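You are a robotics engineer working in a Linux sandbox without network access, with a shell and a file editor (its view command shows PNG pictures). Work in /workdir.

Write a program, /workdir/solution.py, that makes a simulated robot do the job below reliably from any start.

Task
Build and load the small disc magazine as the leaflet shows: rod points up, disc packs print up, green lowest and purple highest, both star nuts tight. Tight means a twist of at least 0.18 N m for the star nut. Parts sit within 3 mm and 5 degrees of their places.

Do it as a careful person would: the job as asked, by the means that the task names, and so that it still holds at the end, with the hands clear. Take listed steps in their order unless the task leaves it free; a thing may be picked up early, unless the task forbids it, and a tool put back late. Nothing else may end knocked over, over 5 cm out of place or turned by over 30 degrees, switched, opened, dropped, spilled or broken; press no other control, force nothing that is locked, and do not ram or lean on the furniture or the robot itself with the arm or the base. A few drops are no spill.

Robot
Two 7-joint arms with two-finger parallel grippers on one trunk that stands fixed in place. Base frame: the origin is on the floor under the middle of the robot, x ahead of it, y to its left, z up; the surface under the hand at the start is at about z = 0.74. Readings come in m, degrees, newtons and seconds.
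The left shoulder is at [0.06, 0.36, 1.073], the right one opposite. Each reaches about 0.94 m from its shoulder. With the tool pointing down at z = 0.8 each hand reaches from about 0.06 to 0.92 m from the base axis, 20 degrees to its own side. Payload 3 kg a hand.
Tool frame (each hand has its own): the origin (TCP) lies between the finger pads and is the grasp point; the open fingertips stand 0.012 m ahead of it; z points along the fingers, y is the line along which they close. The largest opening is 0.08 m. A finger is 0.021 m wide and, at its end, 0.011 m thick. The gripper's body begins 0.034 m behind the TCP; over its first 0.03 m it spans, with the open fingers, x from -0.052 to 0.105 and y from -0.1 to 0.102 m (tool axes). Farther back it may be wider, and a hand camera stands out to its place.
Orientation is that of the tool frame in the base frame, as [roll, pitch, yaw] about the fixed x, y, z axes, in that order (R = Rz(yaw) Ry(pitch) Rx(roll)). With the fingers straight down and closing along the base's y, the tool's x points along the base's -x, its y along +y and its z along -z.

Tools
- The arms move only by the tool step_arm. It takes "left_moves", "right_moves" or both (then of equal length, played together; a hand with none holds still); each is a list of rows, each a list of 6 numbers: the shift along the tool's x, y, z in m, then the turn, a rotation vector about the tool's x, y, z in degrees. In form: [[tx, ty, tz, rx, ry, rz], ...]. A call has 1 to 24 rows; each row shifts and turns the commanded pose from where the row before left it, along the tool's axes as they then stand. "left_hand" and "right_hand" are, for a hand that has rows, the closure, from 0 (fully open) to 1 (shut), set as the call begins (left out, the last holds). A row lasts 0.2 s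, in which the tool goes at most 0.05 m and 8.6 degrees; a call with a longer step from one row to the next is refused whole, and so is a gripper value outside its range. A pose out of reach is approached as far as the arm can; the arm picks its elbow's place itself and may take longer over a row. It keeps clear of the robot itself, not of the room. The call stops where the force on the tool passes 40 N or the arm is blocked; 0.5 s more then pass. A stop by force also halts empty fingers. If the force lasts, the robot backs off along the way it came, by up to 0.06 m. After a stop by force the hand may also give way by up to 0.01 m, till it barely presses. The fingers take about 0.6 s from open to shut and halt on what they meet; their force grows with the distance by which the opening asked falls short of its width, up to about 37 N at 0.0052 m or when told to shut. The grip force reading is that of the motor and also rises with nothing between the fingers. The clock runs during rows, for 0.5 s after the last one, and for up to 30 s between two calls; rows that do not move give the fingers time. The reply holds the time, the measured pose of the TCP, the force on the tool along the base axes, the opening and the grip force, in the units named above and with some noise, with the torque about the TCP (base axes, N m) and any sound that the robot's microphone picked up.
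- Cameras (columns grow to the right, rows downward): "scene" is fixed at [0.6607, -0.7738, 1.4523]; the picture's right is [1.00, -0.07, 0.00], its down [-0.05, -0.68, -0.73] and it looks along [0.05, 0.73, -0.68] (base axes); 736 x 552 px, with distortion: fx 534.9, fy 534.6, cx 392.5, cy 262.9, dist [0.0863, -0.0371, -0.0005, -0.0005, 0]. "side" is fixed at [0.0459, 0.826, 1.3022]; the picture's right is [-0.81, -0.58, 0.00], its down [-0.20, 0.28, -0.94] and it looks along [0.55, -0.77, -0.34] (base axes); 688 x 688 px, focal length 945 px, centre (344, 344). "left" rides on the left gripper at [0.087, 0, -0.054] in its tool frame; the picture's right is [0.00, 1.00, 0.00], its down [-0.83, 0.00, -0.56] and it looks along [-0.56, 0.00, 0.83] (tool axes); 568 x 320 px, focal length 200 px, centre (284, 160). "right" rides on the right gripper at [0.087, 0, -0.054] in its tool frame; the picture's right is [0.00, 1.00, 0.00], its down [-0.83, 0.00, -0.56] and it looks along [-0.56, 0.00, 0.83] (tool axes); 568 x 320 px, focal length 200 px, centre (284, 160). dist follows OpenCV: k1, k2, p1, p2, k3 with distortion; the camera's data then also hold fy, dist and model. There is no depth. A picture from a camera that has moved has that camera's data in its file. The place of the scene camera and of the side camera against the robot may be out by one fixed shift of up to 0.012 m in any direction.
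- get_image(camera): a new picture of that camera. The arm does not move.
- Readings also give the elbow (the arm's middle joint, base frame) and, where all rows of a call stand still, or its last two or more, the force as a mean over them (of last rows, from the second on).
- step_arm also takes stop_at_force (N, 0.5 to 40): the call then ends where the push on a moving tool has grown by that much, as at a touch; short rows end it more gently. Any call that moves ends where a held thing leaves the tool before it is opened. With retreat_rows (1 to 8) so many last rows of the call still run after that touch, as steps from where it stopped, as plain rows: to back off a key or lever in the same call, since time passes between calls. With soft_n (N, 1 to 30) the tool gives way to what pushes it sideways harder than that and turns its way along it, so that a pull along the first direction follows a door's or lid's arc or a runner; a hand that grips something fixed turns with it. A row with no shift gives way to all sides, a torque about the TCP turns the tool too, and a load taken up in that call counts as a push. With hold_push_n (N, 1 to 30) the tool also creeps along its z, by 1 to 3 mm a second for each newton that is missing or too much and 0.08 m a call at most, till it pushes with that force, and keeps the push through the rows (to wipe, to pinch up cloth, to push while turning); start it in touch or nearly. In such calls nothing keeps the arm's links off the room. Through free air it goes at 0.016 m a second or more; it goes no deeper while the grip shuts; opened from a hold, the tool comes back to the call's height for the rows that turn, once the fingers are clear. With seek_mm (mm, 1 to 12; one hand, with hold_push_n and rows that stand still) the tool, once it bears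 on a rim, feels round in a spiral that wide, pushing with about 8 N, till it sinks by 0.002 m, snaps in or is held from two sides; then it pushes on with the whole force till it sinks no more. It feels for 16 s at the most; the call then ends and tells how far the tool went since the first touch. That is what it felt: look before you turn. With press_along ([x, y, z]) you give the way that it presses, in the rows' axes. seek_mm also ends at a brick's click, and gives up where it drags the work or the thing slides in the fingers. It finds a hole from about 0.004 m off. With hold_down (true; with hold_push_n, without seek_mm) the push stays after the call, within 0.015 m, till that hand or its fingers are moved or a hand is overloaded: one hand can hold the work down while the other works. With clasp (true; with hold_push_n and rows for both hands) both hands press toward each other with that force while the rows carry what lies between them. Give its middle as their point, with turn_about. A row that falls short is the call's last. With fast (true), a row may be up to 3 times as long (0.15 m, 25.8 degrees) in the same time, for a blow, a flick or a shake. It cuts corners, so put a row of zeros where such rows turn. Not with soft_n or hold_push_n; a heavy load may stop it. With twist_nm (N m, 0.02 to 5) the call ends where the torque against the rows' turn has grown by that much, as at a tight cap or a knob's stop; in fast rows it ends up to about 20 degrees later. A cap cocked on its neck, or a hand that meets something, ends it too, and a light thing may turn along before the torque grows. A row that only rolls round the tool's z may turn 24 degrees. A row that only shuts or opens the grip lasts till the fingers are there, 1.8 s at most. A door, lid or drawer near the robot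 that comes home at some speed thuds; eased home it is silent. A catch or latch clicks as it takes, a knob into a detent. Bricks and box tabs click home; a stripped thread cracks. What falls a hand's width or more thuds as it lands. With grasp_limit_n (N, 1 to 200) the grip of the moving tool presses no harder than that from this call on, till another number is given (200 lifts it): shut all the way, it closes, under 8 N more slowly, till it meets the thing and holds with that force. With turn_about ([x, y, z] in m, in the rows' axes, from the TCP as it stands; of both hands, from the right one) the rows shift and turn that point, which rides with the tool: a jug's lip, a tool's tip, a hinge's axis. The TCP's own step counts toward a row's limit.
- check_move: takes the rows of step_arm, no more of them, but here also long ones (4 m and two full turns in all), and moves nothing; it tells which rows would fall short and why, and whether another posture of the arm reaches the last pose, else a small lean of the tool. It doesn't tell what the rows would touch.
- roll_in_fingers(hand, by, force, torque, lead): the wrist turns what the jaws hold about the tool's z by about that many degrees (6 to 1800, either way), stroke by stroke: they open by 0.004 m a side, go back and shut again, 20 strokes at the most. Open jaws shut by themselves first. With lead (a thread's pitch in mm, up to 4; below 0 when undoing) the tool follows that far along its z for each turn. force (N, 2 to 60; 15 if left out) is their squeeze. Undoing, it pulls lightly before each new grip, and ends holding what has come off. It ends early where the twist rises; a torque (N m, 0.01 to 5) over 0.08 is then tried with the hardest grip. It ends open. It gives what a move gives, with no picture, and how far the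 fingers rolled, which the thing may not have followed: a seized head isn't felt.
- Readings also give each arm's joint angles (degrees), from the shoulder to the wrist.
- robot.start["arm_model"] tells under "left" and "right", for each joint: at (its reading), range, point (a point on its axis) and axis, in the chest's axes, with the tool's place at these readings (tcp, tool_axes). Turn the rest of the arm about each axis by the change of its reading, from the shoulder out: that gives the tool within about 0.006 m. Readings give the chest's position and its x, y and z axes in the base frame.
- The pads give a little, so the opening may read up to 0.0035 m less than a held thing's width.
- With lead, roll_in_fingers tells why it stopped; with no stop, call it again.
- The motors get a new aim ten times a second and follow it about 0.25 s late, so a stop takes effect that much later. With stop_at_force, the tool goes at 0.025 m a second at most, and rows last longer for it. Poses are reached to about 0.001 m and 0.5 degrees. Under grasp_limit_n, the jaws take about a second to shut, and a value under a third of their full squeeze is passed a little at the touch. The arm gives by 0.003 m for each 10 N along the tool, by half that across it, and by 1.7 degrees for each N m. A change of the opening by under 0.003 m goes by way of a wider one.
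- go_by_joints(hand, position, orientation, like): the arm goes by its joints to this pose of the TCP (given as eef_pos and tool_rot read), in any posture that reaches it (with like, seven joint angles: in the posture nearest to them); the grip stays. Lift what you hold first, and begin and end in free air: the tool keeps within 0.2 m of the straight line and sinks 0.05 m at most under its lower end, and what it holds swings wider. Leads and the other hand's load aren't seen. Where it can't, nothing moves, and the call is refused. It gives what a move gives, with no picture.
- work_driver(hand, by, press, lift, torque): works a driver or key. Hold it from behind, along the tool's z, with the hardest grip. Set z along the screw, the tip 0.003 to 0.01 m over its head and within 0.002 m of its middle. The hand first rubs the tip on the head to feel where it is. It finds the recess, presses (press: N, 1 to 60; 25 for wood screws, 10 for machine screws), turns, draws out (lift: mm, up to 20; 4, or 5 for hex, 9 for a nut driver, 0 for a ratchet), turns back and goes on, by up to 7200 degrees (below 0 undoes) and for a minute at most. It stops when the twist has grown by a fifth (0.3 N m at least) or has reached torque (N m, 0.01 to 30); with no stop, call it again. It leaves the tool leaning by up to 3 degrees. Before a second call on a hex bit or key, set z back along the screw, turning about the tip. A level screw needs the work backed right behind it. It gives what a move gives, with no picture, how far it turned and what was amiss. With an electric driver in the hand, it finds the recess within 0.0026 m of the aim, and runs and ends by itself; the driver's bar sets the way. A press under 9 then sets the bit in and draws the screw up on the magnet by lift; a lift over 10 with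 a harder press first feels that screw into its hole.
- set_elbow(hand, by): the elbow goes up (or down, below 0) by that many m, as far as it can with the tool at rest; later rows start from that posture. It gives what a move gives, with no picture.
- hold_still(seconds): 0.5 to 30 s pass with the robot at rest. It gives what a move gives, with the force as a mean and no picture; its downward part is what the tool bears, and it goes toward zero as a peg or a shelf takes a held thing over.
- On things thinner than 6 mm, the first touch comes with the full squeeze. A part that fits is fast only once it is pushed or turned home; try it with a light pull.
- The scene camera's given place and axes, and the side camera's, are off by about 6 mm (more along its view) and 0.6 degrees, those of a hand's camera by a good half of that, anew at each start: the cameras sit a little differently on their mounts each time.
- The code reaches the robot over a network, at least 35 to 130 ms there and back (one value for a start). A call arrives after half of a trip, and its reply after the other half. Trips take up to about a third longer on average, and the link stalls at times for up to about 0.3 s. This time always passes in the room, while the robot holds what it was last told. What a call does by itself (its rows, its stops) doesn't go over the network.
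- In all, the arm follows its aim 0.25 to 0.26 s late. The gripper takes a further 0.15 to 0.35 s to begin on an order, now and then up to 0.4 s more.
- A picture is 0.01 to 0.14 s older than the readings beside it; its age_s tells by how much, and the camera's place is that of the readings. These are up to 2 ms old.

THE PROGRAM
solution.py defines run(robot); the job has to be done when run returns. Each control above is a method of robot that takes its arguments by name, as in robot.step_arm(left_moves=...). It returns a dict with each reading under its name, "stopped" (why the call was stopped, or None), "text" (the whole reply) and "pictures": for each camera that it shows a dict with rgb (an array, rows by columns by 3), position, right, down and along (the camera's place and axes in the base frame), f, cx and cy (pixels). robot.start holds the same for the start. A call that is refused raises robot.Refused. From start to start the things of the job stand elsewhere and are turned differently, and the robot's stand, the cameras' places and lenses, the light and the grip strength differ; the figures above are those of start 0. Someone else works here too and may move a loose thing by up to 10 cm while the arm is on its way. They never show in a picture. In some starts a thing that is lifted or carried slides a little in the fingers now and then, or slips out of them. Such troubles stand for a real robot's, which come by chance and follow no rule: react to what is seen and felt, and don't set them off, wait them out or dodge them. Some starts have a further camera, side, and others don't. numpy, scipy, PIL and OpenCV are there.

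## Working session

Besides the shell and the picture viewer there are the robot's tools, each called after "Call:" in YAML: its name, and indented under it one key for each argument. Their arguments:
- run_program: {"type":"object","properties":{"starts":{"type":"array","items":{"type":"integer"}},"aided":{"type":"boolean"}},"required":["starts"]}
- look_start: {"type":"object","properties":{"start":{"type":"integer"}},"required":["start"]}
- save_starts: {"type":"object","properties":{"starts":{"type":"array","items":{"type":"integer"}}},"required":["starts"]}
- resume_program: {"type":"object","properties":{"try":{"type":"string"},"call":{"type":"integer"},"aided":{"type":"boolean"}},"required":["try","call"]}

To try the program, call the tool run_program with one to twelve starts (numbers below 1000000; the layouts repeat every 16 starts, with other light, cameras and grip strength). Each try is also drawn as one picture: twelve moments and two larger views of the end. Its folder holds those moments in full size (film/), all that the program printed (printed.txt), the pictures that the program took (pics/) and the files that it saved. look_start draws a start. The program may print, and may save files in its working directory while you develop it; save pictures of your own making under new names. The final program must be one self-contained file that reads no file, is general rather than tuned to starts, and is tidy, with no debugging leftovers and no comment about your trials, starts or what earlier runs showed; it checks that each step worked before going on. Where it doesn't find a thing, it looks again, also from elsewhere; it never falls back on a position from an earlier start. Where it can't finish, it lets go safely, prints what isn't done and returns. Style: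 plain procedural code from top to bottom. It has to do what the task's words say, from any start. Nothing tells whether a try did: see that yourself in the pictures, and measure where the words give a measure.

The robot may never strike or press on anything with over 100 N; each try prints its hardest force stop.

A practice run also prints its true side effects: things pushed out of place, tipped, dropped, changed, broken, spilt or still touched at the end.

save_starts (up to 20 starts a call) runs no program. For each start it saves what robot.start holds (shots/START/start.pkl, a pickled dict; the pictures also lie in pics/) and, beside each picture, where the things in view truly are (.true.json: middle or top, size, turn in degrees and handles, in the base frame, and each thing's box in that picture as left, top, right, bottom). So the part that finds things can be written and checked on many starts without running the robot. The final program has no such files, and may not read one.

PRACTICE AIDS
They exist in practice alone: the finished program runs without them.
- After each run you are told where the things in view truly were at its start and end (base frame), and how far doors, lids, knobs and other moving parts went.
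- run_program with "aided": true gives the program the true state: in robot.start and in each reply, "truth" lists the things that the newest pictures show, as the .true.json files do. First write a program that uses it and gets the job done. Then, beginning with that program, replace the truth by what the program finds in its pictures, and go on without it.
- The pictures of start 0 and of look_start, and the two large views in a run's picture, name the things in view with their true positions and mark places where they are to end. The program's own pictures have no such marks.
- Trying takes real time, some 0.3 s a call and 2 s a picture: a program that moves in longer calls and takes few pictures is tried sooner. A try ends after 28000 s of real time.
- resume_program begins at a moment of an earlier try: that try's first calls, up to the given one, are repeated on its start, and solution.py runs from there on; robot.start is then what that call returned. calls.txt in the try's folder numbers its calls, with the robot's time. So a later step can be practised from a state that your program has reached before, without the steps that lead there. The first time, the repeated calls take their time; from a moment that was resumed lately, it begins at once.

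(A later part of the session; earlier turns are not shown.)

```bash
cd /workdir && cat p4.py
```

```text
# ---------------------------------------------------------------- knowing where things are

def covers(name, frame, point):
    x, y, _ = carried(inv(frame), [point])[0]
    return outside(x, y, *SHAPES[kind_of(name)][0][2:5]) < 0.006


def block_hole(rod):
    return state["things"]["block"] @ upright(BLOCK_HOLES[rod], 0, 0.008)


def note(name, frame):
    """Records where a thing is; the rods that still stand in the block go with it."""
    state["things"][name] = frame
    if name == "block":
        for rod in state["in block"]:
            state["things"][rod] = block_hole(rod)


def best_find(name, views):
    """Where the views show an upright part that is not one of the other known things, or None."""
    kind, finds = kind_of(name), []
    for view in views:
        for score, frame in candidates(kind, view)[:4]:
            frame, support = fit(name, frame, view, 1.0)
            taken = any(covers(other, place, frame[:3, 3]) for other, place in state["things"].items() if other not in BLOCK_HOLES)
            if support > 0.5 and score + support > SEARCH[kind][3] + 0.85 and not taken:
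                finds.append((score + support - norm(frame[:2, 3] - view["position"][:2]) / 2, frame))
    return max(finds, key=lambda find: find[0])[1] if finds else None


def survey(x=0.64, pitch=2):
    stops = (("left", 0.40), ("left", 0.12), ("right", -0.44), ("right", -0.16))
    return [look_from(hand, upright(x, y, 1.03) @ turn("y", pitch) @ DOWN) for hand, y in stops]


def views_around(hand, place):
    """Close views of a place from all sides."""
    views = []
    for yaw, pitch, z in ((60, 0, 0.92), (0, -20, 0.93), (-15, 0, 0.91), (-90, 0, 0.91), (-170, 20, 0.92), (-90, 0, 0.98)):
        tool = upright(*place[:2], z, bearing(hand, place) + HANDS[hand] * yaw) @ turn("y", pitch) @ DOWN
        views.append(look_from(hand, shifted(tool, (*-tool[:2, 2] * (z - TABLE - 0.03) - (0.1 * (z > 0.95), 0), 0))))
    return views


def calibrate(hand, base, views):
    """Looks at the base from all sides, and so finds the mount of the hand's camera and the base as that arm sees it."""
    views = [view for view in views if view["hand"] == hand] + views_around(hand, base[:3, 3])
    state["mounts"][hand] = np.zeros(7)
    for reach in (1.5, 0.5, 0.5, 0.2, 0.2):
        fits = [(*fit("base", base, view, reach), view) for view in views]
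        least = min(0.5, np.median([support for _, support, _ in fits]))
        sights = [matches("base", frame, view, 2) for frame, support, view in fits if support >= least]
        base = adjust(base, sights, level_freedom("base", base), [hand])
    print("DBG base", hand, base[:3, 3].round(4), round(heading(base), 2), round(support_of("base", base, views), 2), (state["mounts"][hand] * 1000).round(1))
    if support_of("base", base, views) < 0.6:
        raise Mishap("The %s hand's pictures of the base do not agree." % hand)
    state["bases"][hand] = state["things"]["base"] = base


def map_table(views):
    """Notes where bare wood is seen, and where it ends at the foot of the leaflet."""
    maps = [colour_maps(view, 0.0) for view in views]
    wood = np.max([cv2.morphologyEx(masks["wood"], cv2.MORPH_OPEN, np.ones((5, 5), np.uint8)) for masks in maps], axis=0)
    seen = np.max([sum(masks.values()) for masks in maps], axis=0)
    state["bare"] = cv2.distanceTransform(np.uint8(wood), cv2.DIST_L2, 5) * CELL
    blocked = cv2.morphologyEx(seen - wood, cv2.MORPH_OPEN, np.ones((25, 11), np.uint8)) > 0
    edge = np.where(blocked & (MAP_X > (MAP_X * wood).max(0)) & (wood.mean(0) > 0.25), MAP_X, MAP_X.max()).min(0)
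    state["far edge"] = cv2.erode(edge[None], np.ones((1, 21), np.uint8))[0]


def find(names, views):
    """Finds upright parts in the views; for those that are not found there, it looks again from elsewhere."""
    for other_look in ((0.64, 2), (0.74, -12), (0.58, 14), None):
        for name in names:
            frame = None if name in state["things"] else best_find(name, views)
            if frame is not None:
                note(name, frame)
        missing = [name for name in names if name not in state["things"]]
        if not missing:
            return
        views = survey(*other_look) if other_look else []
    raise Stuck("Not found: %s." % ", ".join(missing))


def find_everything():
    state.update(things={}, mounts={})
    views = survey()
    find(["base"], views)
    for hand in HANDS:
        calibrate(hand, state["things"]["base"], views)
    for view in views:
        view["maps"].clear()
    map_table(views)
    find(LOOSE, views)
    return True


def give_up_place(name):
    state["in block"].discard(name)
    state["missing"][name] = state["things"].pop(name)
    raise Mishap("The %s is not seen where it should be." % name)


def measure(name, view):
    """Checks in a view that a loose part is about where it was thought to be, and notes its exact place."""
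    thing = "block" if name in state["in block"] else name
    frame, support = fit(thing, state["things"][thing], view)
    print("DBG measure", name, ((frame - state["things"][thing])[:2, 3] * 1000).round(1), round(support, 2))
    if support < (0.72 if thing == "block" else 0.45):
        give_up_place(thing)
    note(thing, frame)
    if thing != name and matches(name, state["things"][name], view, 3)[-1] < 0.3:
        give_up_place(name)


# ---------------------------------------------------------------- finding a part that may lie in any way

def middle_of(kind):
    """The frame at the middle of a part's main prism, in the part's frame."""
    return upright(0, 0, np.mean(SHAPES[kind][0][5:7]))


def turned_over(kind, frame):
    return frame @ middle_of(kind) @ turn("y", 180) @ inv(middle_of(kind))


def without_known(view):
    """The view with the outlines of the known things blanked out."""
    for name, frame in state["things"].items():
        rows = outline([(*prism[:-1], ANY) for prism in SHAPES[kind_of(name)]], carried(inv(frame), [lens(view)[0]])[0])
        for ends in carried(frame, rows[:, None, :3] + rows[:, None, 6:9] * [[-0.002], [0.002]]):
            paint(view["clear"], view, ends, 1)
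    return view


def clues(kind, view, blur):
    """For each pixel: the edge through it, as cosine and sine of twice its direction, and how well its colour suits the part."""
    if (kind, blur) not in view["maps"]:
        x, y = (cv2.Sobel(view["rgb"], -1, k, 1 - k, scale=12.5 / np.exp(view["wood"].mean())) for k in (1, 0))
        edges = np.dstack([np.sum(x * x - y * y, -1), np.sum(2 * x * y, -1)]) / (np.sum(x * x + y * y, -1, keepdims=True) + 25)
        masks = colour_masks(view, view["rgb"])
        own = masks["grey"] | masks["black"] if kind == "rod" else masks[SEARCH[kind][0]]
        image = np.dstack([edges * np.sqrt(1 + blur ** 2 / 2), 1.5 * own - 0.5 - 0.5 * masks["wood"]]) * view["clear"][..., None]
        view["maps"][kind, blur] = cv2.GaussianBlur(np.float32(image), (0, 0), blur)
    return view["maps"][kind, blur]


def intrusion(kind, middles):
    """How deep a part with its middle at each of these frames would be in the table, the leaflet or another thing."""
    core = carried(middles, [(0, 0, z) for z in (np.linspace(-0.048, 0.048, 7) if kind == "rod" else [0])])
    if kind == "rod":
        core[..., 2] = np.where(np.abs(middles[:, 2:3, 2]) > 0.9, np.maximum(core[..., 2], middles[:, 2:3, 3] - 0.015), core[..., 2])
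    thinnest = min(SHAPES[kind][0][2], np.ptp(SHAPES[kind][0][5:7]) / 2)
    gaps = gaps_of(np.pad(core.reshape(-1, 3), ((0, 0), (0, 1)), constant_values=thinnest), obstacles()).reshape(len(core), -1).min(1)
    lowest = carried(middles, skin(kind)[::3] - middle_of(kind)[:3, 3])[..., 2].min(1)
    before = np.interp(middles[:, 1, 3], MAP_Y[0], state["far edge"]) - middles[:, 0, 3]
    return np.maximum(-np.min([gaps, lowest - TABLE, before - 0.005], axis=0) - 0.0025, 0)


def likeness(kind, middles, views, blur):
    """How well the views show the part's main prism with its middle at each of these frames."""
    rows = outline([(*SHAPES[kind][0][:-1], ANY)], np.array([0.1, 0.1 * (kind == "ring"), 0.3]))
    rows = rows[np.linspace(0, len(rows) - 1, 36).astype(int)]
    points = rows[:, :3] - middle_of(kind)[:3, 3]
    scores = 0
    for view in views:
        eye = np.einsum("ni,nij->nj", lens(view)[0] - middles[:, :3, 3], middles[:, :3, :3])
        if is_round(kind):
            facing = middles @ turn("z", np.degrees(np.arctan2(eye[:, 1], eye[:, 0])))
            eye[:, :2] = 1
        else:
            facing = middles.copy()
        facing[:, :3, :3] *= np.sign(eye)[:, None]
        pixels = project(view, carried(facing, points))
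        across = unit(project(view, carried(facing, points + 0.001 * rows[:, 6:9])) - pixels)[..., ::-1] * (-1, 1)
        across *= np.sign(np.sum(across * (pixels - pixels.mean(1, keepdims=True)), -1, keepdims=True))
        inner, edge, outer = (sample(clues(kind, view, blur), pixels + step * across) for step in (-2.5, 0, 2.5))
        x, y = np.moveaxis(across, -1, 0)
        scores += np.mean(edge[..., 0] * (x * x - y * y) + edge[..., 1] * 2 * x * y
                          + 0.5 * inner[..., 2] - 0.25 * np.maximum(outer[..., 2], 0), 1)
    return scores / len(views) - 100 * intrusion(kind, middles)


def along_edges(points, views):
    """Frames at the points, with their z along the line that agrees best with the edges there in all views."""
    planes = 0.02 * np.diag(UP)
    for view in views:
        eye, axes, _ = lens(view)
        cos, sin, _ = sample(clues("rod", view, 3), project(view, points.reshape(200, -1, 3))).reshape(-1, 3).T
        angle = np.arctan2(sin, cos) / 2
        normals = unit(np.cross(points - eye, np.c_[-np.sin(angle), np.cos(angle)] @ axes[:, :2].T))
        planes = planes + np.hypot(cos, sin)[:, None, None] * normals[:, :, None] * normals[:, None]
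    lines = np.linalg.eigh(planes)[1][..., 0]
    return shifted(rotated(180 * unit(lines + UP)), points)


def likely_frames(kind, views, low, high):
    """The likeliest frames of a part in a box: random ones where the colour suits, each bettered by trial."""
    random = np.random.default_rng(0)
    points = random.uniform(low, high, (600, 500, 3))
    suits = sum(sample(clues(kind, view, 1.5), project(view, points))[..., 2] for view in views).ravel()
    points = points.reshape(-1, 3)[suits > max(0.5 * suits.max(), 0)]
    points = np.vstack([chunk[distances(chunk, obstacles()).min(0) > 0.002] for chunk in np.array_split(points, 20)])
    if not len(points):
        return []
    points = random.choice(points, 40000)
    turns = rotated(Rotation.from_quat(random.normal(size=(len(points), 4))).as_rotvec(degrees=True))
    middles = along_edges(points, views) if kind == "rod" else shifted(turns, points) @ upright(0, 0.04 * (kind == "ring"))
    scores = np.concatenate([likeness(kind, chunk, views, 3) for chunk in np.array_split(middles, 20)])
    size = norm(skin(kind) - middle_of(kind)[:3, 3], axis=1).max()
    for count, rounds, blur in ((1500, 12, 3), (300, 30, 1.5), (80, 50, 0.7)):
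        middles = middles[np.argsort(-scores)[:count]]
        scores = likeness(kind, middles, views, blur)
        for _ in range(rounds):
            twists = random.normal(size=(count, 6)) * random.uniform(0, 0.0015 * blur, (count, 1)) / np.repeat([1, size], 3)
            trials = displaced(middles, twists)
            better = likeness(kind, trials, views, blur)
            middles, scores = np.where((better > scores)[:, None, None], trials, middles), np.maximum(better, scores)
    found = []
    for middle in middles[np.argsort(-scores)]:
        if all(norm((middle - other)[:3, 3]) > 0.008 or abs(middle[:3, 2] @ other[:3, 2]) < 0.96 for other in found):
            found.append(middle)
    return [middle @ inv(middle_of(kind)) for middle in found[:4]]


def print_shown(frame, view):
    """Above zero if the face of a pack that a view shows is as the frame has it: printed on top, blank below."""
    toward = unit(lens(view)[0] - frame[:3, 3]) @ frame[:3, 2]
    x, y = np.mgrid[-0.013:0.013:14j, -0.013:0.013:14j]
    pixels = project(view, carried(frame, np.dstack([x, y, np.full_like(x, 0.015 * (toward > 0))])))
    return toward * np.mean(sample(view["clear"], pixels) * (colour_masks(view, sample(view["rgb"], pixels))["grey"] - 0.05))


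def refined(name, frame, views, freedom):
    """The frame fitted to the edges in the views, with the right end up."""
    kind = kind_of(name)
    frame = fit_all(name, frame, views, freedom)
    ends = [frame, turned_over(kind, frame)]
    if kind in PACKS:
        return max(ends, key=lambda end: sum(print_shown(end, view) for view in views))
    if kind in ("plate", "ring") or (kind == "rod" and abs(frame[2, 2]) > 0.9):
        return max(ends, key=lambda end: end[2, 2])
    slides = np.arange(-0.03, 0.0301, 0.002) if kind == "rod" else np.arange(-0.003, 0.0031, 0.001)
    ends = [max((end @ upright(0, 0, slide) for slide in slides), key=lambda end: support_of(name, end, views)) for end in ends]
    return max((fit_all(name, end, views, freedom) for end in ends), key=lambda end: support_of(name, end, views))


def at_rest(kind, frame, ground=TABLE):
    """The frame tipped onto the nearest side and set on the ground at that height."""
    tilt = np.degrees(np.arccos(np.clip(frame[2, 2], -1, 1)))
    tip = np.radians(90 * round(tilt / 90) - tilt) * unit(np.cross(UP, frame[:3, 2]))
    frame = displaced(frame @ middle_of(kind), np.r_[0, 0, 0, tip]) @ inv(middle_of(kind))
    return shifted(frame, (ground - carried(frame, skin(kind))[:, 2].min()) * UP)


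def ground_under(kind, frame):
    """The height of the highest thing under a part."""
    prisms = obstacles()
    side, above = offsets(carried(frame, skin(kind)), prisms)
    return (prisms[((side < -0.002) & (above > 0)).any(1), -1] - 0.0007).max(initial=TABLE)


def likeliest(name, hand, views, place):
    """The frame near a place that the views support best, and that support. Seats and level rests are preferred."""
    kind, views = kind_of(name), [without_known(view) for view in views]
    homes = list(seats(kind, hand).values()) + ([block_hole(name)] if kind == "rod" else [])
    finds = [(support_of(name, home, views) + 0.1, home) for home in homes]
    for rough in likely_frames(kind, views, (*place[:2] - 0.11, TABLE), (*place[:2] + 0.11, TABLE + 0.14)):
        free = refined(name, rough, views, FREE)
        ground = ground_under(kind, free)
        level = at_rest(kind, free, ground)
        level = at_rest(kind, refined(name, level, views, level_freedom(name, level)), ground)
        finds += [(support_of(name, frame, views) + bonus - 50 * intrusion(kind, frame[None] @ middle_of(kind))[0], frame)
                  for frame, bonus in ((free, 0), (level, 0.05))]
    print("DBG supports", name, np.round([find[0] for find in finds], 2))
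    return max(finds, key=lambda find: find[0])


def hints(name, views):
    """Places where single views from afar show something like the part, likeliest first."""
    kind, places = kind_of(name), []
    finds = [(support_of(name, fit_all(name, frame, [view], FREE), [view]), (frame @ middle_of(kind))[:3, 3]) for view in map(without_known, views)
             for frame in likely_frames(kind, [view], (0.5, view["position"][1] - 0.33, TABLE), (1.05, view["position"][1] + 0.33, TABLE + 0.02))]
    print("DBG hints", [(round(float(support), 2), place.round(2)[:2].tolist()) for support, place in sorted(finds, key=lambda find: -find[0])[:8]])
    for _, place in sorted(finds, key=lambda find: -find[0]):
        if all(norm(place - other) > 0.07 for other in places):
            places.append(place)
    return places


def search(name):
    """Finds a part that has slipped or has been moved: near its last place, else anywhere on the table."""
    kind, last = kind_of(name), state["missing"][name]
    if name == "block":
        find([name], survey())
        return state["things"][name] @ turn("z", 180 * (state["things"][name][:2, 0] @ last[:2, 0] < 0))
    places, surveyed = [(last @ middle_of(kind))[:3, 3]], False
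    for _ in range(8):
        place = places.pop(0)
        hand = max(HANDS, key=lambda hand: spare_reach(hand, upright(*place) @ DOWN))
        support, frame = likeliest(name, hand, views_around(hand, place), place)
        middle = (frame @ middle_of(kind))[:3, 3]
        print("DBG search", name, place.round(3), round(support, 2), middle.round(4), frame[:3, 2].round(3))
        if support > 0.6 and norm((middle - place)[:2]) < 0.04:
            return frame
        if support > 0.45 and norm((middle - place)[:2]) >= 0.04:
            places.insert(0, middle)
        if not places and not surveyed:
            places = hints(name, survey())[:3] + [state["things"][thing][:3, 3] for thing in ("base", "block")]
            surveyed = True
        if not places:
            break
    raise Stuck("The %s is not found." % name)
```

```bash
cd /workdir && cat p5.py; cat h2.py
```

```text
# ---------------------------------------------------------------- choosing how to hold and place a part

# Width across the fingers and height of the fingertips over the foot of an upright part that is to be fitted.
FITTING_GRIP = {"cylinder": (0.008, 0.0385), "plate": (0.05, 0.005), "rod": (0.01, 0.078), "ring": (0.058, 0.0025),
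                "nut": (0.03, 0.0075), **{colour: (0.05, 0.006) for colour in PACKS}}

# For any other grip: the width, and the points along and up the part that the pads may be aimed at.
HOLDS = {"cylinder": (0.026, [(0, 0.018), (0, 0.027), (0, 0.009)]), "plate": (0.05, [(0, 0.0067)]), "nut": (0.03, [(0, 0.012)]),
         "rod": (0.01, [(0, up) for up in (0.05, 0.035, 0.07, 0.089, 0.018)]),
         "ring": (0.058, [(along, 0.0045) for along in (0, 0.02, -0.02, 0.04, -0.04)]),
         **{colour: (0.05, [(0, 0.0075)]) for colour in PACKS}}

# Heights of a part's foot over the table: when it is seated, when it first meets the magazine,
# and the most at which it is guided well enough to be let go.
SEATING = {"cylinder": (0.008, 0.0275, 0.015), "plate": (0.045, 0.057, 0.051), "rod": (0.008, 0.0275, 0.014),
           "green": (0.059, 0.114, 0.067), "red": (0.074, 0.114, 0.079), "purple": (0.089, 0.114, 0.093),
           "ring": (0.105, 0.122, 0.108), "nut": (0.115, 0.122, 0.124)}
TALL = ("cylinder", "rod")
MOST_LEAN = 52
BACKS = (0, 0.003, 0.0055, 0.007, 0.009, 0.011, 0.014)
HANDOVER = (0.64, 0, 1.0)


def seats(kind, hand="left"):
    """The frames, as that arm sees them, of the seats on the base at which a part of that kind is still missing."""
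    places = {"rod": ROD_HOLES, "nut": POSTS}.get(kind, [(0, 0)])
    return {place: state["bases"][hand] @ upright(*place, SEATING[kind][0])
            for place in places if (kind, place) not in state["fitted"].values()}


def turns_of(kind, frame, step=5):
    """All the frames in which a part lies the same way."""
    return frame @ turn("z", np.arange(0, 360, step if is_round(kind) else 180))


def seat_goals(kind):
    seated, _, guided = SEATING[kind]
    return turns_of(kind, shifted(next(iter(seats(kind).values())), max(0, guided - seated - 0.003) * UP))


def grip_frame(along, up, pitch):
    """A tool frame in a part's frame; the fingers close along the part's x."""
    return upright(0, along, up, 90) @ turn("y", pitch) @ DOWN


def fitting_grips(kind, rolls=(0,)):
    """Ways to hold an upright part from above, plainest first, as (awkwardness, lean, tool frame in the part's, width)."""
    width, tips = FITTING_GRIP[kind]
    ways = []
    for pitch, roll in itertools.product([0] if kind == "nut" else range(-45, 46, 5), rolls):
        height = tips + 0.012 * np.cos(np.radians(pitch)) + 0.0105 * np.sin(np.radians(abs(pitch))) + 0.0002 * abs(roll)
        ways.append((abs(roll) / 20, abs(pitch), grip_frame(0, height, pitch) @ turn("x", roll), width))
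    return sorted(ways, key=lambda way: way[0] + way[1] / 40)


def any_grips(kind, frame):
    """Ways to hold a part as it lies, plainest first, in the same form. The pads must reach well onto its sides."""
    width, aims = HOLDS[kind]
    tilt = np.degrees(np.arccos(np.clip(frame[2, 2], -1, 1)))
    points, ways = skin(kind), []
    pitches = [pitch for pitch in range(-175, 181, 5) if abs(abs(pitch) - tilt) < MOST_LEAN and (pitch % 10 == 0 or pitch % 45 == 0)]
    for pitch, (along, up), shift, roll in itertools.product(pitches, aims, (0, -0.006, 0.006), (0, -4, 4, -8, 8) if tilt < 1 else (0,)):
        sides = [(side * width / 2, along, z) for side in (-1, 1) for z in np.linspace(*SHAPES[kind][0][5:7], 40)]
        grips = grip_frame(along, up, pitch) @ turn("x", roll) @ shifted(np.eye(4), [(shift, 0, -0.001 - back) for back in BACKS])
        x, _, z = np.moveaxis(carried(inv(grips), sides), -1, 0)
        bites = -outside(x, z, 0.0105, 0.012, 0).reshape(-1, 2, 40).min(2).max(1)
        for grip, bite, nearest in zip(grips, bites, carried(inv(grips), points)[..., 2].min(1)):
            if bite > 0.0025 and nearest > -0.03:
                awkward = 200 * max(0.008 - bite, 0) + 30 * abs(shift) + 12 * norm(np.subtract((along, up), aims[0])) + abs(roll) / 10
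                ways.append((awkward, abs(abs(pitch) - tilt), grip, width))
    return sorted(ways, key=lambda way: way[0] + way[1] / 40)


def easiest(hand, tools, opening, prisms, least_room):
    """Of these tool frames, the one with most room, reach and wrist travel to spare, as (ease, frame); or None."""
    poses, spare = as_poses(hand, tools), spare_reach(hand, tools)
    wound = np.abs(HANDS[hand] * (poses[:, 5] - bearing(hand, poses)) + 45)
    lean = norm(poses[:, 3:5], axis=1)
    tips = carried(tools, np.vstack(finger_corners(opening)))[..., 2].min(1)
    usable = np.flatnonzero((spare > 0) & (wound < 145) & (lean < MOST_LEAN) & (tips > TABLE + 0.0007))
    if not len(usable):
        return None
    few = arm_balls(hand, tools[usable], opening)[:, np.r_[0:2 * len(FINGER):18, -16:0]]
    usable = usable[gaps_of(few.reshape(-1, 4), prisms).reshape(len(few), -1).min(1) > least_room]
    comfort = np.minimum(spare, 0.025) / 0.04 - 0.4 * (wound / 145) ** 3 - lean / 80 - np.abs(tools[:, 2, 1])
    for failed in state["failed"]:
        comfort -= norm(tools[:, :3, :3] - failed[:3, :3], axis=(1, 2)) + 20 * norm((tools - failed)[:, :3, 3], axis=1) < 0.7
    best = None
    for index in usable[np.argsort(-comfort[usable])]:
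        if best and best[0] >= comfort[index] + 1:
            break
        free = room(hand, tools[index], opening, prisms)
        ease = comfort[index] + min(free / 0.008, 1)
        if free > least_room and (best is None or ease > best[0]):
            best = ease, tools[index]
    return best


def easiest_take(name, hand, grip, width, prisms):
    tools = turns_of(kind_of(name), state["things"][name]) @ grip
    tools = tools[np.abs(tools[:, 2, 1]) < 0.42]
    return len(tools) and easiest(hand, tools, width + 2 * GAP, prisms, 0.002)


def squared(frame):
    """A part's frame in the tool's once the pads have centred it and turned it square."""
    axis = unit(frame[:3, 2] * (1, 0, 1))
    across = np.array([0, np.copysign(1, frame[1, 0]), 0])
    return np.vstack([np.c_[across, np.cross(axis, across), axis, frame[:3, 3] * (1, 0, 1)], (0, 0, 0, 1)])


def plan_move(name, goals, grips):
    """The easiest way for one hand to take a part from where it is to one of the goal frames, or None."""
    prisms, best = obstacles([name]), None
    for awkward, lean, grip, width in grips:
        if best and best["ease"] > 3.25 - awkward - lean / 40:
            break
        puts = goals @ inv(squared(inv(grip)))
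        for hand in HANDS if puts[:, 2, 2].min() < -np.cos(np.radians(MOST_LEAN)) else ():
            take = easiest_take(name, hand, grip, width, prisms)
            put = take and easiest(hand, puts, width + 2 * GAP, prisms, 0.001)
            if put and (best is None or take[0] + put[0] - awkward > best["ease"]):
                best = {"ease": take[0] + put[0] - awkward, "name": name, "hand": hand, "opening": width + 2 * GAP,
                        "take": take[1], "put": put[1]}
    return best


def meeting(hand, grip, width, next_grip, next_width):
    """Tool frames at which a hand can pass a part to the other one, their fingers closing crosswise; or None."""
    side, lean = HANDS[hand], np.degrees(np.arccos(np.clip(-grip[2, 2], -1, 1))) / 2
    for twist in (-90 * side, 90 * side):
        giver = upright(*HANDOVER) @ turn("x", -side * lean) @ turn("z", twist) @ DOWN
        for taker in giver @ inv(grip) @ turn("z", np.array([-90, 90])) @ next_grip:
            if side * taker[1, 2] > 0.3 and taker[2, 2] < 0.3 and taker[0, 0] < -0.7:
                ours, theirs = arm_balls(hand, giver, width + 2 * GAP), arm_balls(OTHER[hand], taker, next_width + 2 * GAP)
                if np.min(norm(ours[:, None, :3] - theirs[:, :3], axis=-1) - ours[:, 3:] - theirs[:, 3]) > 0.004:
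                    return giver, taker
    return None


def plan_handover(name, goals):
    """A way for one hand to take a part that has toppled, and for the other to take it over and set it upright; or None."""
    kind, prisms, frame = kind_of(name), obstacles([name]), state["things"][name]
    ends = {hand: [(grip, width, put[1]) for _, _, grip, width in fitting_grips(kind)[:9]
                   for put in [easiest(hand, goals @ grip, width + 2 * GAP, prisms, 0.001)] if put][:3] for hand in HANDS}
    for _, _, grip, width in any_grips(kind, frame) if is_round(kind) else ():
        for hand in HANDS:
            take = ends[OTHER[hand]] and easiest_take(name, hand, grip, width, prisms)
            for next_grip, next_width, put in ends[OTHER[hand]] if take else ():
                tools = meeting(hand, grip, width, next_grip, next_width)
                if tools:
                    return {"ease": take[0], "name": name, "hand": hand, "opening": width + 2 * GAP, "take": take[1], "put": put,
                            "handover": (*tools, next_grip, next_width)}
    return None


def plan_fit(name):
    """A plan that brings a part to its seat, or None. Of parts that have toppled, only a rod is fitted as it is taken."""
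    kind, frame = kind_of(name), state["things"][name]
    if is_upright(frame):
        return plan_move(name, seat_goals(kind), fitting_grips(kind))
    if kind != "rod":
        return None
    if frame[2, 2] > 0.8:
        return plan_move(name, seat_goals(kind), any_grips(kind, frame))
    return plan_handover(name, seat_goals(kind)) or plan_move(name, seat_goals(kind), any_grips(kind, frame))


def plan_with(changes, planner, name):
    """The plan that there would be with some things in other places, or gone."""
    things = state["things"]
    state["things"] = {key: frame for key, frame in {**things, **changes}.items() if frame is not None}
    plan = planner(name)
    state["things"] = things
    return plan


def handiness(spots, prisms):
    """How good places on the table are to take a part from: roomy, far from tall things and from the edge, and within reach."""
    gaps = distances(spots * (1, 1, 0) + TABLE * UP, prisms)
    far = np.min([norm(spots[:, :2] - shoulder(hand)[:2], axis=1) for hand in HANDS], axis=0)
    return (np.minimum(gaps.min(0), 0.08) + np.minimum(gaps[prisms[:, -1] > 0.8].min(0), 0.15) / 2 - np.abs(spots[:, 1]) / 10
            - np.maximum(far - 0.74, 0) - 2 * np.maximum(0.61 - spots[:, 0], 0))


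def staging_spots(name):
    """Free places on the table, handiest first."""
    prisms = obstacles([name])
    size = norm(skin(kind_of(name)) - middle_of(kind_of(name))[:3, 3], axis=1).max()
    x, y, bare = np.stack([MAP_X, MAP_Y, state["bare"]])[:, ::5, ::5].reshape(3, -1)
    spots = np.c_[x, y, np.full_like(x, TABLE)][bare > min(size, 0.04) + 0.02]
    spots = spots[distances(spots, prisms).min(0) > size + 0.02]
    spots, chosen = spots[np.argsort(-handiness(spots, prisms))], []
    while len(spots) and len(chosen) < 8:
        chosen.append(spots[0])
        spots = spots[norm(spots - spots[0], axis=1) > 0.07]
    return chosen


def lying_goals(name, frame):
    """Frames in which a part rests on the free places of the table with the same side up as in that frame."""
    kind = kind_of(name)
    level = at_rest(kind, frame)
    level = shifted(level, -(level @ middle_of(kind))[:3, 3] * (1, 1, 0))
    return np.array([upright(*spot[:2], 0, yaw) @ level for spot in staging_spots(name) for yaw in range(0, 360, 20)]).reshape(-1, 4, 4)


def plan_shift(name):
    """A plan that sets a part upright on a place of the table from which it can be fitted, or None."""
    kind, frame, goals = kind_of(name), state["things"][name], []
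    for spot in staging_spots(name) if kind != "rod" or is_upright(frame) else ():
        for yaw in [0] if is_round(kind) else range(0, 180, 30):
            plan = plan_with({name: upright(*spot, yaw)}, plan_fit, name)
            if plan and plan["ease"] > 1.2:
                goals += list(turns_of(kind, upright(*spot, yaw), 20))
    if not goals:
        return None
    goals = np.array(goals)
    if frame[2, 2] < 0.9:
        return plan_move(name, goals, any_grips(kind, frame)) or plan_handover(name, goals)
    from_above = fitting_grips(kind, range(-18, 19, 6) if kind in TALL else (0,))
    return plan_move(name, goals, sorted(from_above + any_grips(kind, frame), key=lambda way: way[0] + way[1] / 40))


def plan_lift_out(name):
    """A plan that lays a toppled part down again where there is more room, or None."""
    frame = state["things"][name]
    goals = lying_goals(name, frame)
    if is_upright(frame) or not len(goals):
        return None
    spun = np.concatenate([turns_of(kind_of(name), goal, 180) for goal in goals])
    return plan_move(name, spun, any_grips(kind_of(name), frame))


def plan_clearing(name):
    """A plan that shifts a loose part that is in the way of taking this one, or None."""
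    loose = [other for other in state["things"] if other not in (name, "base", "block", *state["fitted"])]
    plans = (plan_with(dict.fromkeys(loose), planner, name) for planner in (plan_fit, plan_shift, plan_lift_out, plan_drag))
    plan = next(filter(None, plans), None)
    rooms = {other: room(plan["hand"], plan["take"], plan["opening"], obstacles(set(state["things"]) - {other}))
             for other in loose} if plan else {}
    plans = (plan_shift(other) for other in sorted(rooms, key=rooms.get) if rooms[other] < 0.004)
    return next(filter(None, plans), None)


def fingertip_places(aim, opening, finger):
    """Tool frames that set the tip of one finger, or of both when they are shut, on a point, and no other on the table."""
    leans = [(lean * np.cos(way), lean * np.sin(way), 0) for lean in range(1, MOST_LEAN, 5) for way in np.radians(range(0, 360, 8))]
    tools = (rotated(leans)[:, None] @ turn("z", np.arange(0, 360, 15)) @ DOWN).reshape(-1, 4, 4)
    corners = carried(tools, finger_corners(opening)[finger] if opening else np.vstack(finger_corners(0)))
    low = np.exp((corners[..., 2:].min(1, keepdims=True) - corners[..., 2:]) / 0.002)
    tools = shifted(tools, aim - np.c_[np.sum(low * corners, 1)[:, :2] / low.sum(1), corners[..., 2].min(1)])
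    return tools[carried(tools, np.vstack(finger_corners(opening)))[..., 2].min(1) > TABLE + 0.005]


def plan_drag(name):
    """A plan that draws a part, with a fingertip on top of it, to a handier place; or None. An open hand reaches farther."""
    kind, frame, prisms = kind_of(name), state["things"][name], obstacles([name])
    points, middle = carried(frame, skin(kind)), (frame @ middle_of(kind))[:3, 3]
    top = points[:, 2].max() if is_upright(frame) else min(points[:, 2].max(), middle[2] + SHAPES[kind][0][2])
    aims = carried(frame, [(0, -0.037, 0), (0, 0.037, 0)]) if kind == "ring" else [middle]
    starts = [(start[0] - 3 * opening, start[1], hand, opening)
              for aim, hand, (opening, finger) in itertools.product(aims, HANDS, ((0, 0), (OPEN, 0), (OPEN, 1)))
              for start in [easiest(hand, fingertip_places((*aim[:2], top), opening, finger), opening, prisms, 0.002)] if start]
    pulls = carried(turn("z", np.arange(0, 360, 15)), [(0.03, 0, 0), (0.06, 0, 0), (0.09, 0, 0)]).reshape(-1, 3)
    gains = handiness(middle + pulls, prisms) - handiness(middle[None], prisms) - norm(pulls, axis=1) / 10
    least = min(distances(points, prisms).min() - 0.0005, 0.003)
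    for pull in pulls[np.argsort(-gains)[:np.sum(gains > 0.005)]]:
        steps = np.linspace(0, pull, 10)[1:]
        for _, start, hand, opening in sorted(starts, key=lambda start: -start[0]):
            if (distances(np.vstack(points + steps[:, None]), prisms).min() > least
                    and all(room(hand, tool, opening, prisms) > 0.002 and spare_reach(hand, tool) > 0 for tool in shifted(start, steps))):
                return {"name": name, "hand": hand, "opening": opening, "take": start, "pull": pull}
    return None


def plan_remedy(names):
    """A plan that brings one of these parts nearer to being fitted, or None. Dragging would topple a tall part."""
    tall = any(kind_of(name) in TALL and is_upright(state["things"][name]) for name in names)
    planners = (plan_shift, plan_clearing, plan_drag) if tall else (plan_shift, plan_lift_out, plan_drag, plan_clearing)
    return next(filter(None, (planner(name) for planner in planners for name in names)), None)
from h1 import *
def score(name,F,v):
    p=edge_profiles(name,F,v,1)
    if p is None:return 0
    pts,px,across,st=p
    down=unit(project(v,carried(shifted(F,-.001*UP),pts))-px);w=np.sum(down*across,1)**2
    return float(w@np.sqrt(np.clip(st.max(1),0,20))/max(w.sum(),1))
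for kind in sys.argv[1:]:
    res=[]
    for o in [o for o in H if o['kind']==kind and o['truth']['tilt']<2]:
        k,v,T,held=setup(o);F=T@held
        S=np.arange(-.02,.0201,.001);sc=np.array([score(k,shifted(F,s*UP),v) for s in S]);i=sc.argmax()
        far=sc[np.abs(S-S[i])>.0035].max()
        res.append('%d(%.1f/%.1f/%.1f)'%(round(S[i]*1000),sc[i],sc[19:22].max(),far))
    print(kind,' '.join(res))
```

```bash
cd /workdir && cat ed.py dev.py dev_solution.py modes.json; cat h1.py; cat rp.py cases.py | head -120
```

```text
def sub(f,a,b):
    s=open(f).read(); assert s.count(a)==1,(f,a[:60],s.count(a)); open(f,'w').write(s.replace(a,b))
def swap(f,start,end,new):
    s=open(f).read(); a=s.index(start); b=s.index(end,a+1) if end else len(s); open(f,'w').write(s[:a]+new+s[b:])
"""development driver: logging, injected drops, experiments"""
import sys,os,json,pickle,time,traceback
os.environ['OMP_NUM_THREADS']='1'
import numpy as np
from harness import Log
np.set_printoptions(suppress=True,linewidth=200)
NAME={'cylinder':'lift cylinder','plate':'lift plate','green':'fine disc pack','red':'medium disc pack','purple':'coarse disc pack','ring':'ring plate','nut':'star nut','block':'rod block','rod':'guide rod'}
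class Dropper(Log):
    def __init__(s,robot,P,seed,chance,wild,kinds):
        Log.__init__(s,robot);s.P=P;s.rng=np.random.default_rng(seed);s.chance=chance;s.wild=wild;s.kinds=kinds;s.seen=None;s.count=None;s.done=set();s.truth=None
    def get_image(s,**kw):
        r=Log.__getattr__(s,'get_image')(**kw)
        if r.get('truth'):s.truth=r['truth']
        return r
    def step_arm(s,**kw):
        P=s.P;raw=Log.__getattr__(s,'step_arm');held=P.state['held']
        if held is not s.seen:
            s.seen=held;s.count=None
            if held and held['name'] not in s.done and P.kind_of(held['name']) in s.kinds:
                s.done.add(held['name'])
                if s.rng.random()<s.chance:s.count=int(s.rng.integers(2,34))
        key=held and held['hand']+'_moves'
        if held and s.count is not None and key in kw and held['hand']+'_hand' not in kw:
            rows=kw[key];h=held['hand']
            if 'stop_at_force' in kw:s.count=1
            if s.count>len(rows):s.count-=len(rows)
            else:
                raw(**dict(kw,**{key:rows[:s.count]}));s.count=None;wild=s.rng.random()<s.wild and 'stop_at_force' not in kw and P.kind_of(held['name'])!='rod'
                if wild:
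                    up=P.tool_of(h)[2,:3];raw(**{key:[[*(up*.02).tolist(),0,0,0]]*int(s.rng.integers(3,5))})
                    a=float(s.rng.choice([-1,1])*s.rng.uniform(3,7));raw(**{key:[[0,0,0,0,a,0]]*7})
                raw(**{key:[[0.]*6],h+'_hand':max(0.,1-(held['width']+.008)/.08)});raw(**{key:[[0.]*6]*2})
                r=raw(**{key:[[0.]*6],h+'_hand':1.});P.print('DBG INJECT',held['name'],'wild' if wild else '',r[h+'_eef_pos'],r[h+'_width'])
                return r
        return raw(**kw)
def truth_of(robot,name,near=None):
    T=[t for t in robot.truth or [] if t['name']==NAME[name.split()[0]]]
    if near is not None and T:T=[min(T,key=lambda t:np.linalg.norm(np.array(t['centre'])-near))]
    return [{k:t[k] for k in t if k in('centre','tilt','yaw','foot_top_z')} for t in T]
def main(robot):
    import importlib,cv2,prog as P
    importlib.reload(P);cv2.setNumThreads(1)
    start=int(os.getcwd().split('start')[-1]) if 'start' in os.getcwd() else 0
    modes=json.load(open('/workdir/modes.json'));mode=modes.get(str(start),modes['default'])
    robot=Dropper(robot,P,start,mode.get('chance',0),mode.get('wild',0),mode.get('kinds',list(NAME)));t0=time.time();f=open('dbg.txt','w')
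    def p(*a):
        print('[%d]'%robot.n,*a,file=f,flush=True)
        if not str(a[0]).startswith('DBG'):print(str(a[0])[:150],*a[1:])
    P.print=p
    def snap(tag):
        pickle.dump({k:v for k,v in P.state.items() if k not in('robot','reading')},open('%s_%d.pkl'%(tag,robot.n),'wb'))
    search0,around0,step0=P.search,P.views_around,P.do_step
    def search(name):
        F=search0(name);m=(F@P.middle_of(P.kind_of(name)))[:3,3]
        p('DBG FOUND',name,m.round(4),'tilt',round(float(np.degrees(np.arccos(np.clip(F[2,2],-1,1)))),1),'truth',truth_of(robot,name,m));return F
    def around(hand,place):
        v=around0(hand,place)
        if P.state['missing']:snap('views')
        return v
    def step(k):
        snap('step');return step0(k)
    P.search,P.views_around,P.do_step=search,around,step
    try:
        if 'exp' in mode:importlib.import_module(mode['exp']).go(P,robot,mode,p)
        else:P.run(robot)
    except Exception:
        p('ERROR',traceback.format_exc()[-900:])
    p('DBG real time',round(time.time()-t0),'cwd',os.getcwd())
import sys; sys.path.insert(0,'/workdir')
def run(robot):
    import dev
    dev.main(robot)
{"default": {"chance": 0.6, "wild": 0.4}, "50": {"exp": "exp2", "leans": [1, 1, 1, 1, 45, 45, 1]}, "51": {"exp": "exp2", "leans": [25, 25, 45, 45, 25, 1, 20]}, "48": {}, "52": {}, "57": {"exp": "exp3", "state": "/workdir/runs/020_start57/step_318.pkl"}}from rp import *
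import sys,time
H=pickle.load(open('v/held.pkl','rb'))
CZ={'rod':.053,'cylinder':.0245,'nut':.009,'plate':.007,'ring':.005}
def setup(o):
    state.clear();state.update({'robot':types.SimpleNamespace(start=o['start']),'mounts':o['mounts'],'reading':o['reading'],'things':{'base':upright(.73,o['by'],TABLE)},'far edge':np.full(MAP_Y.shape[1],1.2)})
    h=o['hand'];v=as_view(h,o['picture']);v['raw']=o['picture']['rgb'];T=tool_of(h);k=o['kind'];t=o['truth']
    F=upright(*t['centre'][:2],t['centre'][2]-CZ.get(k,.0075),heading(T)+90)
    return k,v,T,squared(inv(T)@F)
SLIDES=np.array([shifted(turn('y',p),(x,0,z)) for p in range(-30,31,3) for x in np.arange(-.012,.0121,.0015) for z in np.arange(-.006,.0241,.0015)])
def refit(name,tool,held,view):
    kind=kind_of(name);freedom=np.array([[*.005*tool[:3,0],0,0,0],[*.005*tool[:3,2],0,0,0],[0,0,0,*.1*tool[:3,1]]])
    frames=tool@SLIDES@held
    scores=likeness(kind,frames@middle_of(kind),[view],1.5)
    out=[]
    for f in [tool@held]+list(frames[np.argsort(-scores)[:8]]):
        f=fit_all(name,f,[view],freedom);out.append((support_of(name,f,[view]),f))
    return out
def err(T,F,held):
    D=inv(T)@F@inv(held);return np.r_[D[0,3]*1000,D[2,3]*1000,np.degrees(np.arctan2(D[0,2],D[2,2]))].round(1)
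if __name__=='__main__':
  rng=np.random.default_rng(0)
  for kind in sys.argv[1:]:
    print(kind)
    for o in [o for o in H if o['kind']==kind and o['truth']['tilt']<2][::3 if kind!='rod' else 6]:
        k,v,T,held=setup(o);t0=time.time()
        sl=shifted(turn('y',rng.uniform(-10,10)),(rng.uniform(-5,5)/1000,0,rng.uniform(3,15)/1000))
        r0=refit(k,T,held,v);r=refit(k,T,inv(sl)@held,v);b=max(r,key=lambda x:x[0]);b0=max(r0,key=lambda x:x[0])
        print('  ',o['tag'][4:],'true %.2f'%support_of(k,T@held,[v]),'near %.2f'%r0[0][0],err(T,r0[0][1],held),'best %.2f'%b0[0],err(T,b0[1],held),'| slid %.2f'%support_of(k,T@inv(sl)@held,[v]),'near %.2f'%r[0][0],'best %.2f'%b[0],err(T,b[1],held),'%.1fs'%(time.time()-t0))
"""replay helpers: rebuild views and state from a run folder"""
import prog, pickle, types, glob, numpy as np, cv2, harness
from prog import *
np.set_printoptions(suppress=True,linewidth=200,precision=4)
_L={}
def log(run):
    if run not in _L:
        _L.clear(); _L[run]=harness.load('runs/'+run)
    return _L[run]
def reading_at(run,n):
    L=log(run)
    while 'left_eef_pos' not in L[n][2]: n-=1
    return L[n][2]
def view_at(run,n):
    L=log(run); c=L[n][1]['camera']; state['reading']=reading_at(run,n)
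    return as_view(c,L[n][2]['pictures'][c])
def restore(run,n,tag='views'):
    L=log(run); state.clear(); state.update(pickle.load(open('runs/%s/%s_%d.pkl'%(run,tag,n),'rb')))
    state.update(robot=types.SimpleNamespace(start=L[0][2]),reading=reading_at(run,n))
def views_before(run,n,k=6):
    L=log(run); idx=[i for i in range(n+1) if L[i][0]=='get_image'][-k:]
    return [view_at(run,i) for i in idx],idx
def truth(run,n):
    return log(run)[n][2].get('truth')
def draw(name,frames,views,out='v/a.png',half=70,scale=3,cols=3,centre=None):
    from sheet import sheet
    ims=[]
    for v in views:
        c=project(v,(frames[0]@middle_of(kind_of(name)))[:3,3] if centre is None else np.array(centre)); x0=int(np.clip(c[0]-half*1.3,0,568-2.6*half-1));y0=int(np.clip(c[1]-half,0,320-2*half))
        im=np.uint8(np.clip(v['raw'] if 'raw' in v else v['rgb'],0,255))[y0:y0+2*half,x0:x0+int(2.6*half)]; im=cv2.resize(im,None,fx=scale,fy=scale,interpolation=cv2.INTER_CUBIC)
        for F,col in zip(frames,[(255,0,0),(0,255,0),(0,0,255),(255,255,0),(255,0,255),(0,255,255)]):
            rows=seen_outline(name,F,v)
            for p in project(v,carried(F,rows[:,:3])): cv2.circle(im,(int((p[0]-x0+.5)*scale),int((p[1]-y0+.5)*scale)),1,col,-1)
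        ims.append(im)
    sheet(ims,out,cols,1)
def case(tag):
    c=pickle.load(open('cases/%s.pkl'%tag,'rb')); state.clear(); state.update(c['state']); state['robot']=types.SimpleNamespace(start=c['start'])
    V=[]
    for cam,rd,p in c['shots']:
        state['reading']=rd; v=as_view(cam,p); v['raw']=p['rgb']; V.append(v)
    return c['name'],c['truth'],V
def crops(views,centre,half=45,scale=3):
    ims=[]
    for v in views:
        c=project(v,np.array(centre)); im=cv2.getRectSubPix(np.uint8(v['raw']),(2*half,2*half),(float(round(c[0])),float(round(c[1]))))
        ims.append(cv2.resize(im,None,fx=scale,fy=scale,interpolation=cv2.INTER_CUBIC))
    return ims
"""index of all logged searches: run, call, name, truth"""
from rp import *
import re,os,sys
NAME={'cylinder':'lift cylinder','plate':'lift plate','green':'fine disc pack','red':'medium disc pack','purple':'coarse disc pack','ring':'ring plate','nut':'star nut','block':'rod block','rod':'guide rod'}
os.makedirs('cases',exist_ok=True)
for d in sorted(glob.glob('runs/%s*'%sys.argv[1])):
    run=d[5:]
    for f in sorted(glob.glob(d+'/views_*.pkl'),key=lambda f:int(re.findall(r'\d+',f)[-1])):
        n=int(re.findall(r'\d+',f)[-1]); restore(run,n); name=list(state['missing'])[0]
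        L=log(run); idx=[i for i in range(n+1) if L[i][0]=='get_image'][-6:]
        T=[t for i in idx for t in (L[i][2].get('truth') or []) if t['name']==NAME[kind_of(name)]]
        known=[(F@middle_of(kind_of(k)))[:3,3] for k,F in state['things'].items() if kind_of(k)==kind_of(name)]
        T=[t for t in T if all(norm(np.array(t['centre'])-k)>.012 for k in known)]
        st={k:v for k,v in state.items() if k not in('robot','reading')}
        start={k:v for k,v in L[0][2].items() if k!='pictures'}
        pickle.dump(dict(state=st,start=start,name=name,truth=T[-1] if T else None,shots=[(L[i][1]['camera'],{k:v for k,v in reading_at(run,i).items() if k!='pictures'},L[i][2]['pictures'][L[i][1]['camera']]) for i in idx]),open('cases/%s_%03d.pkl'%(run.replace('_start','_'),n),'wb'))
        print(run,n,name,{k:T[-1][k] for k in('centre','yaw','tilt')} if T else None)
```

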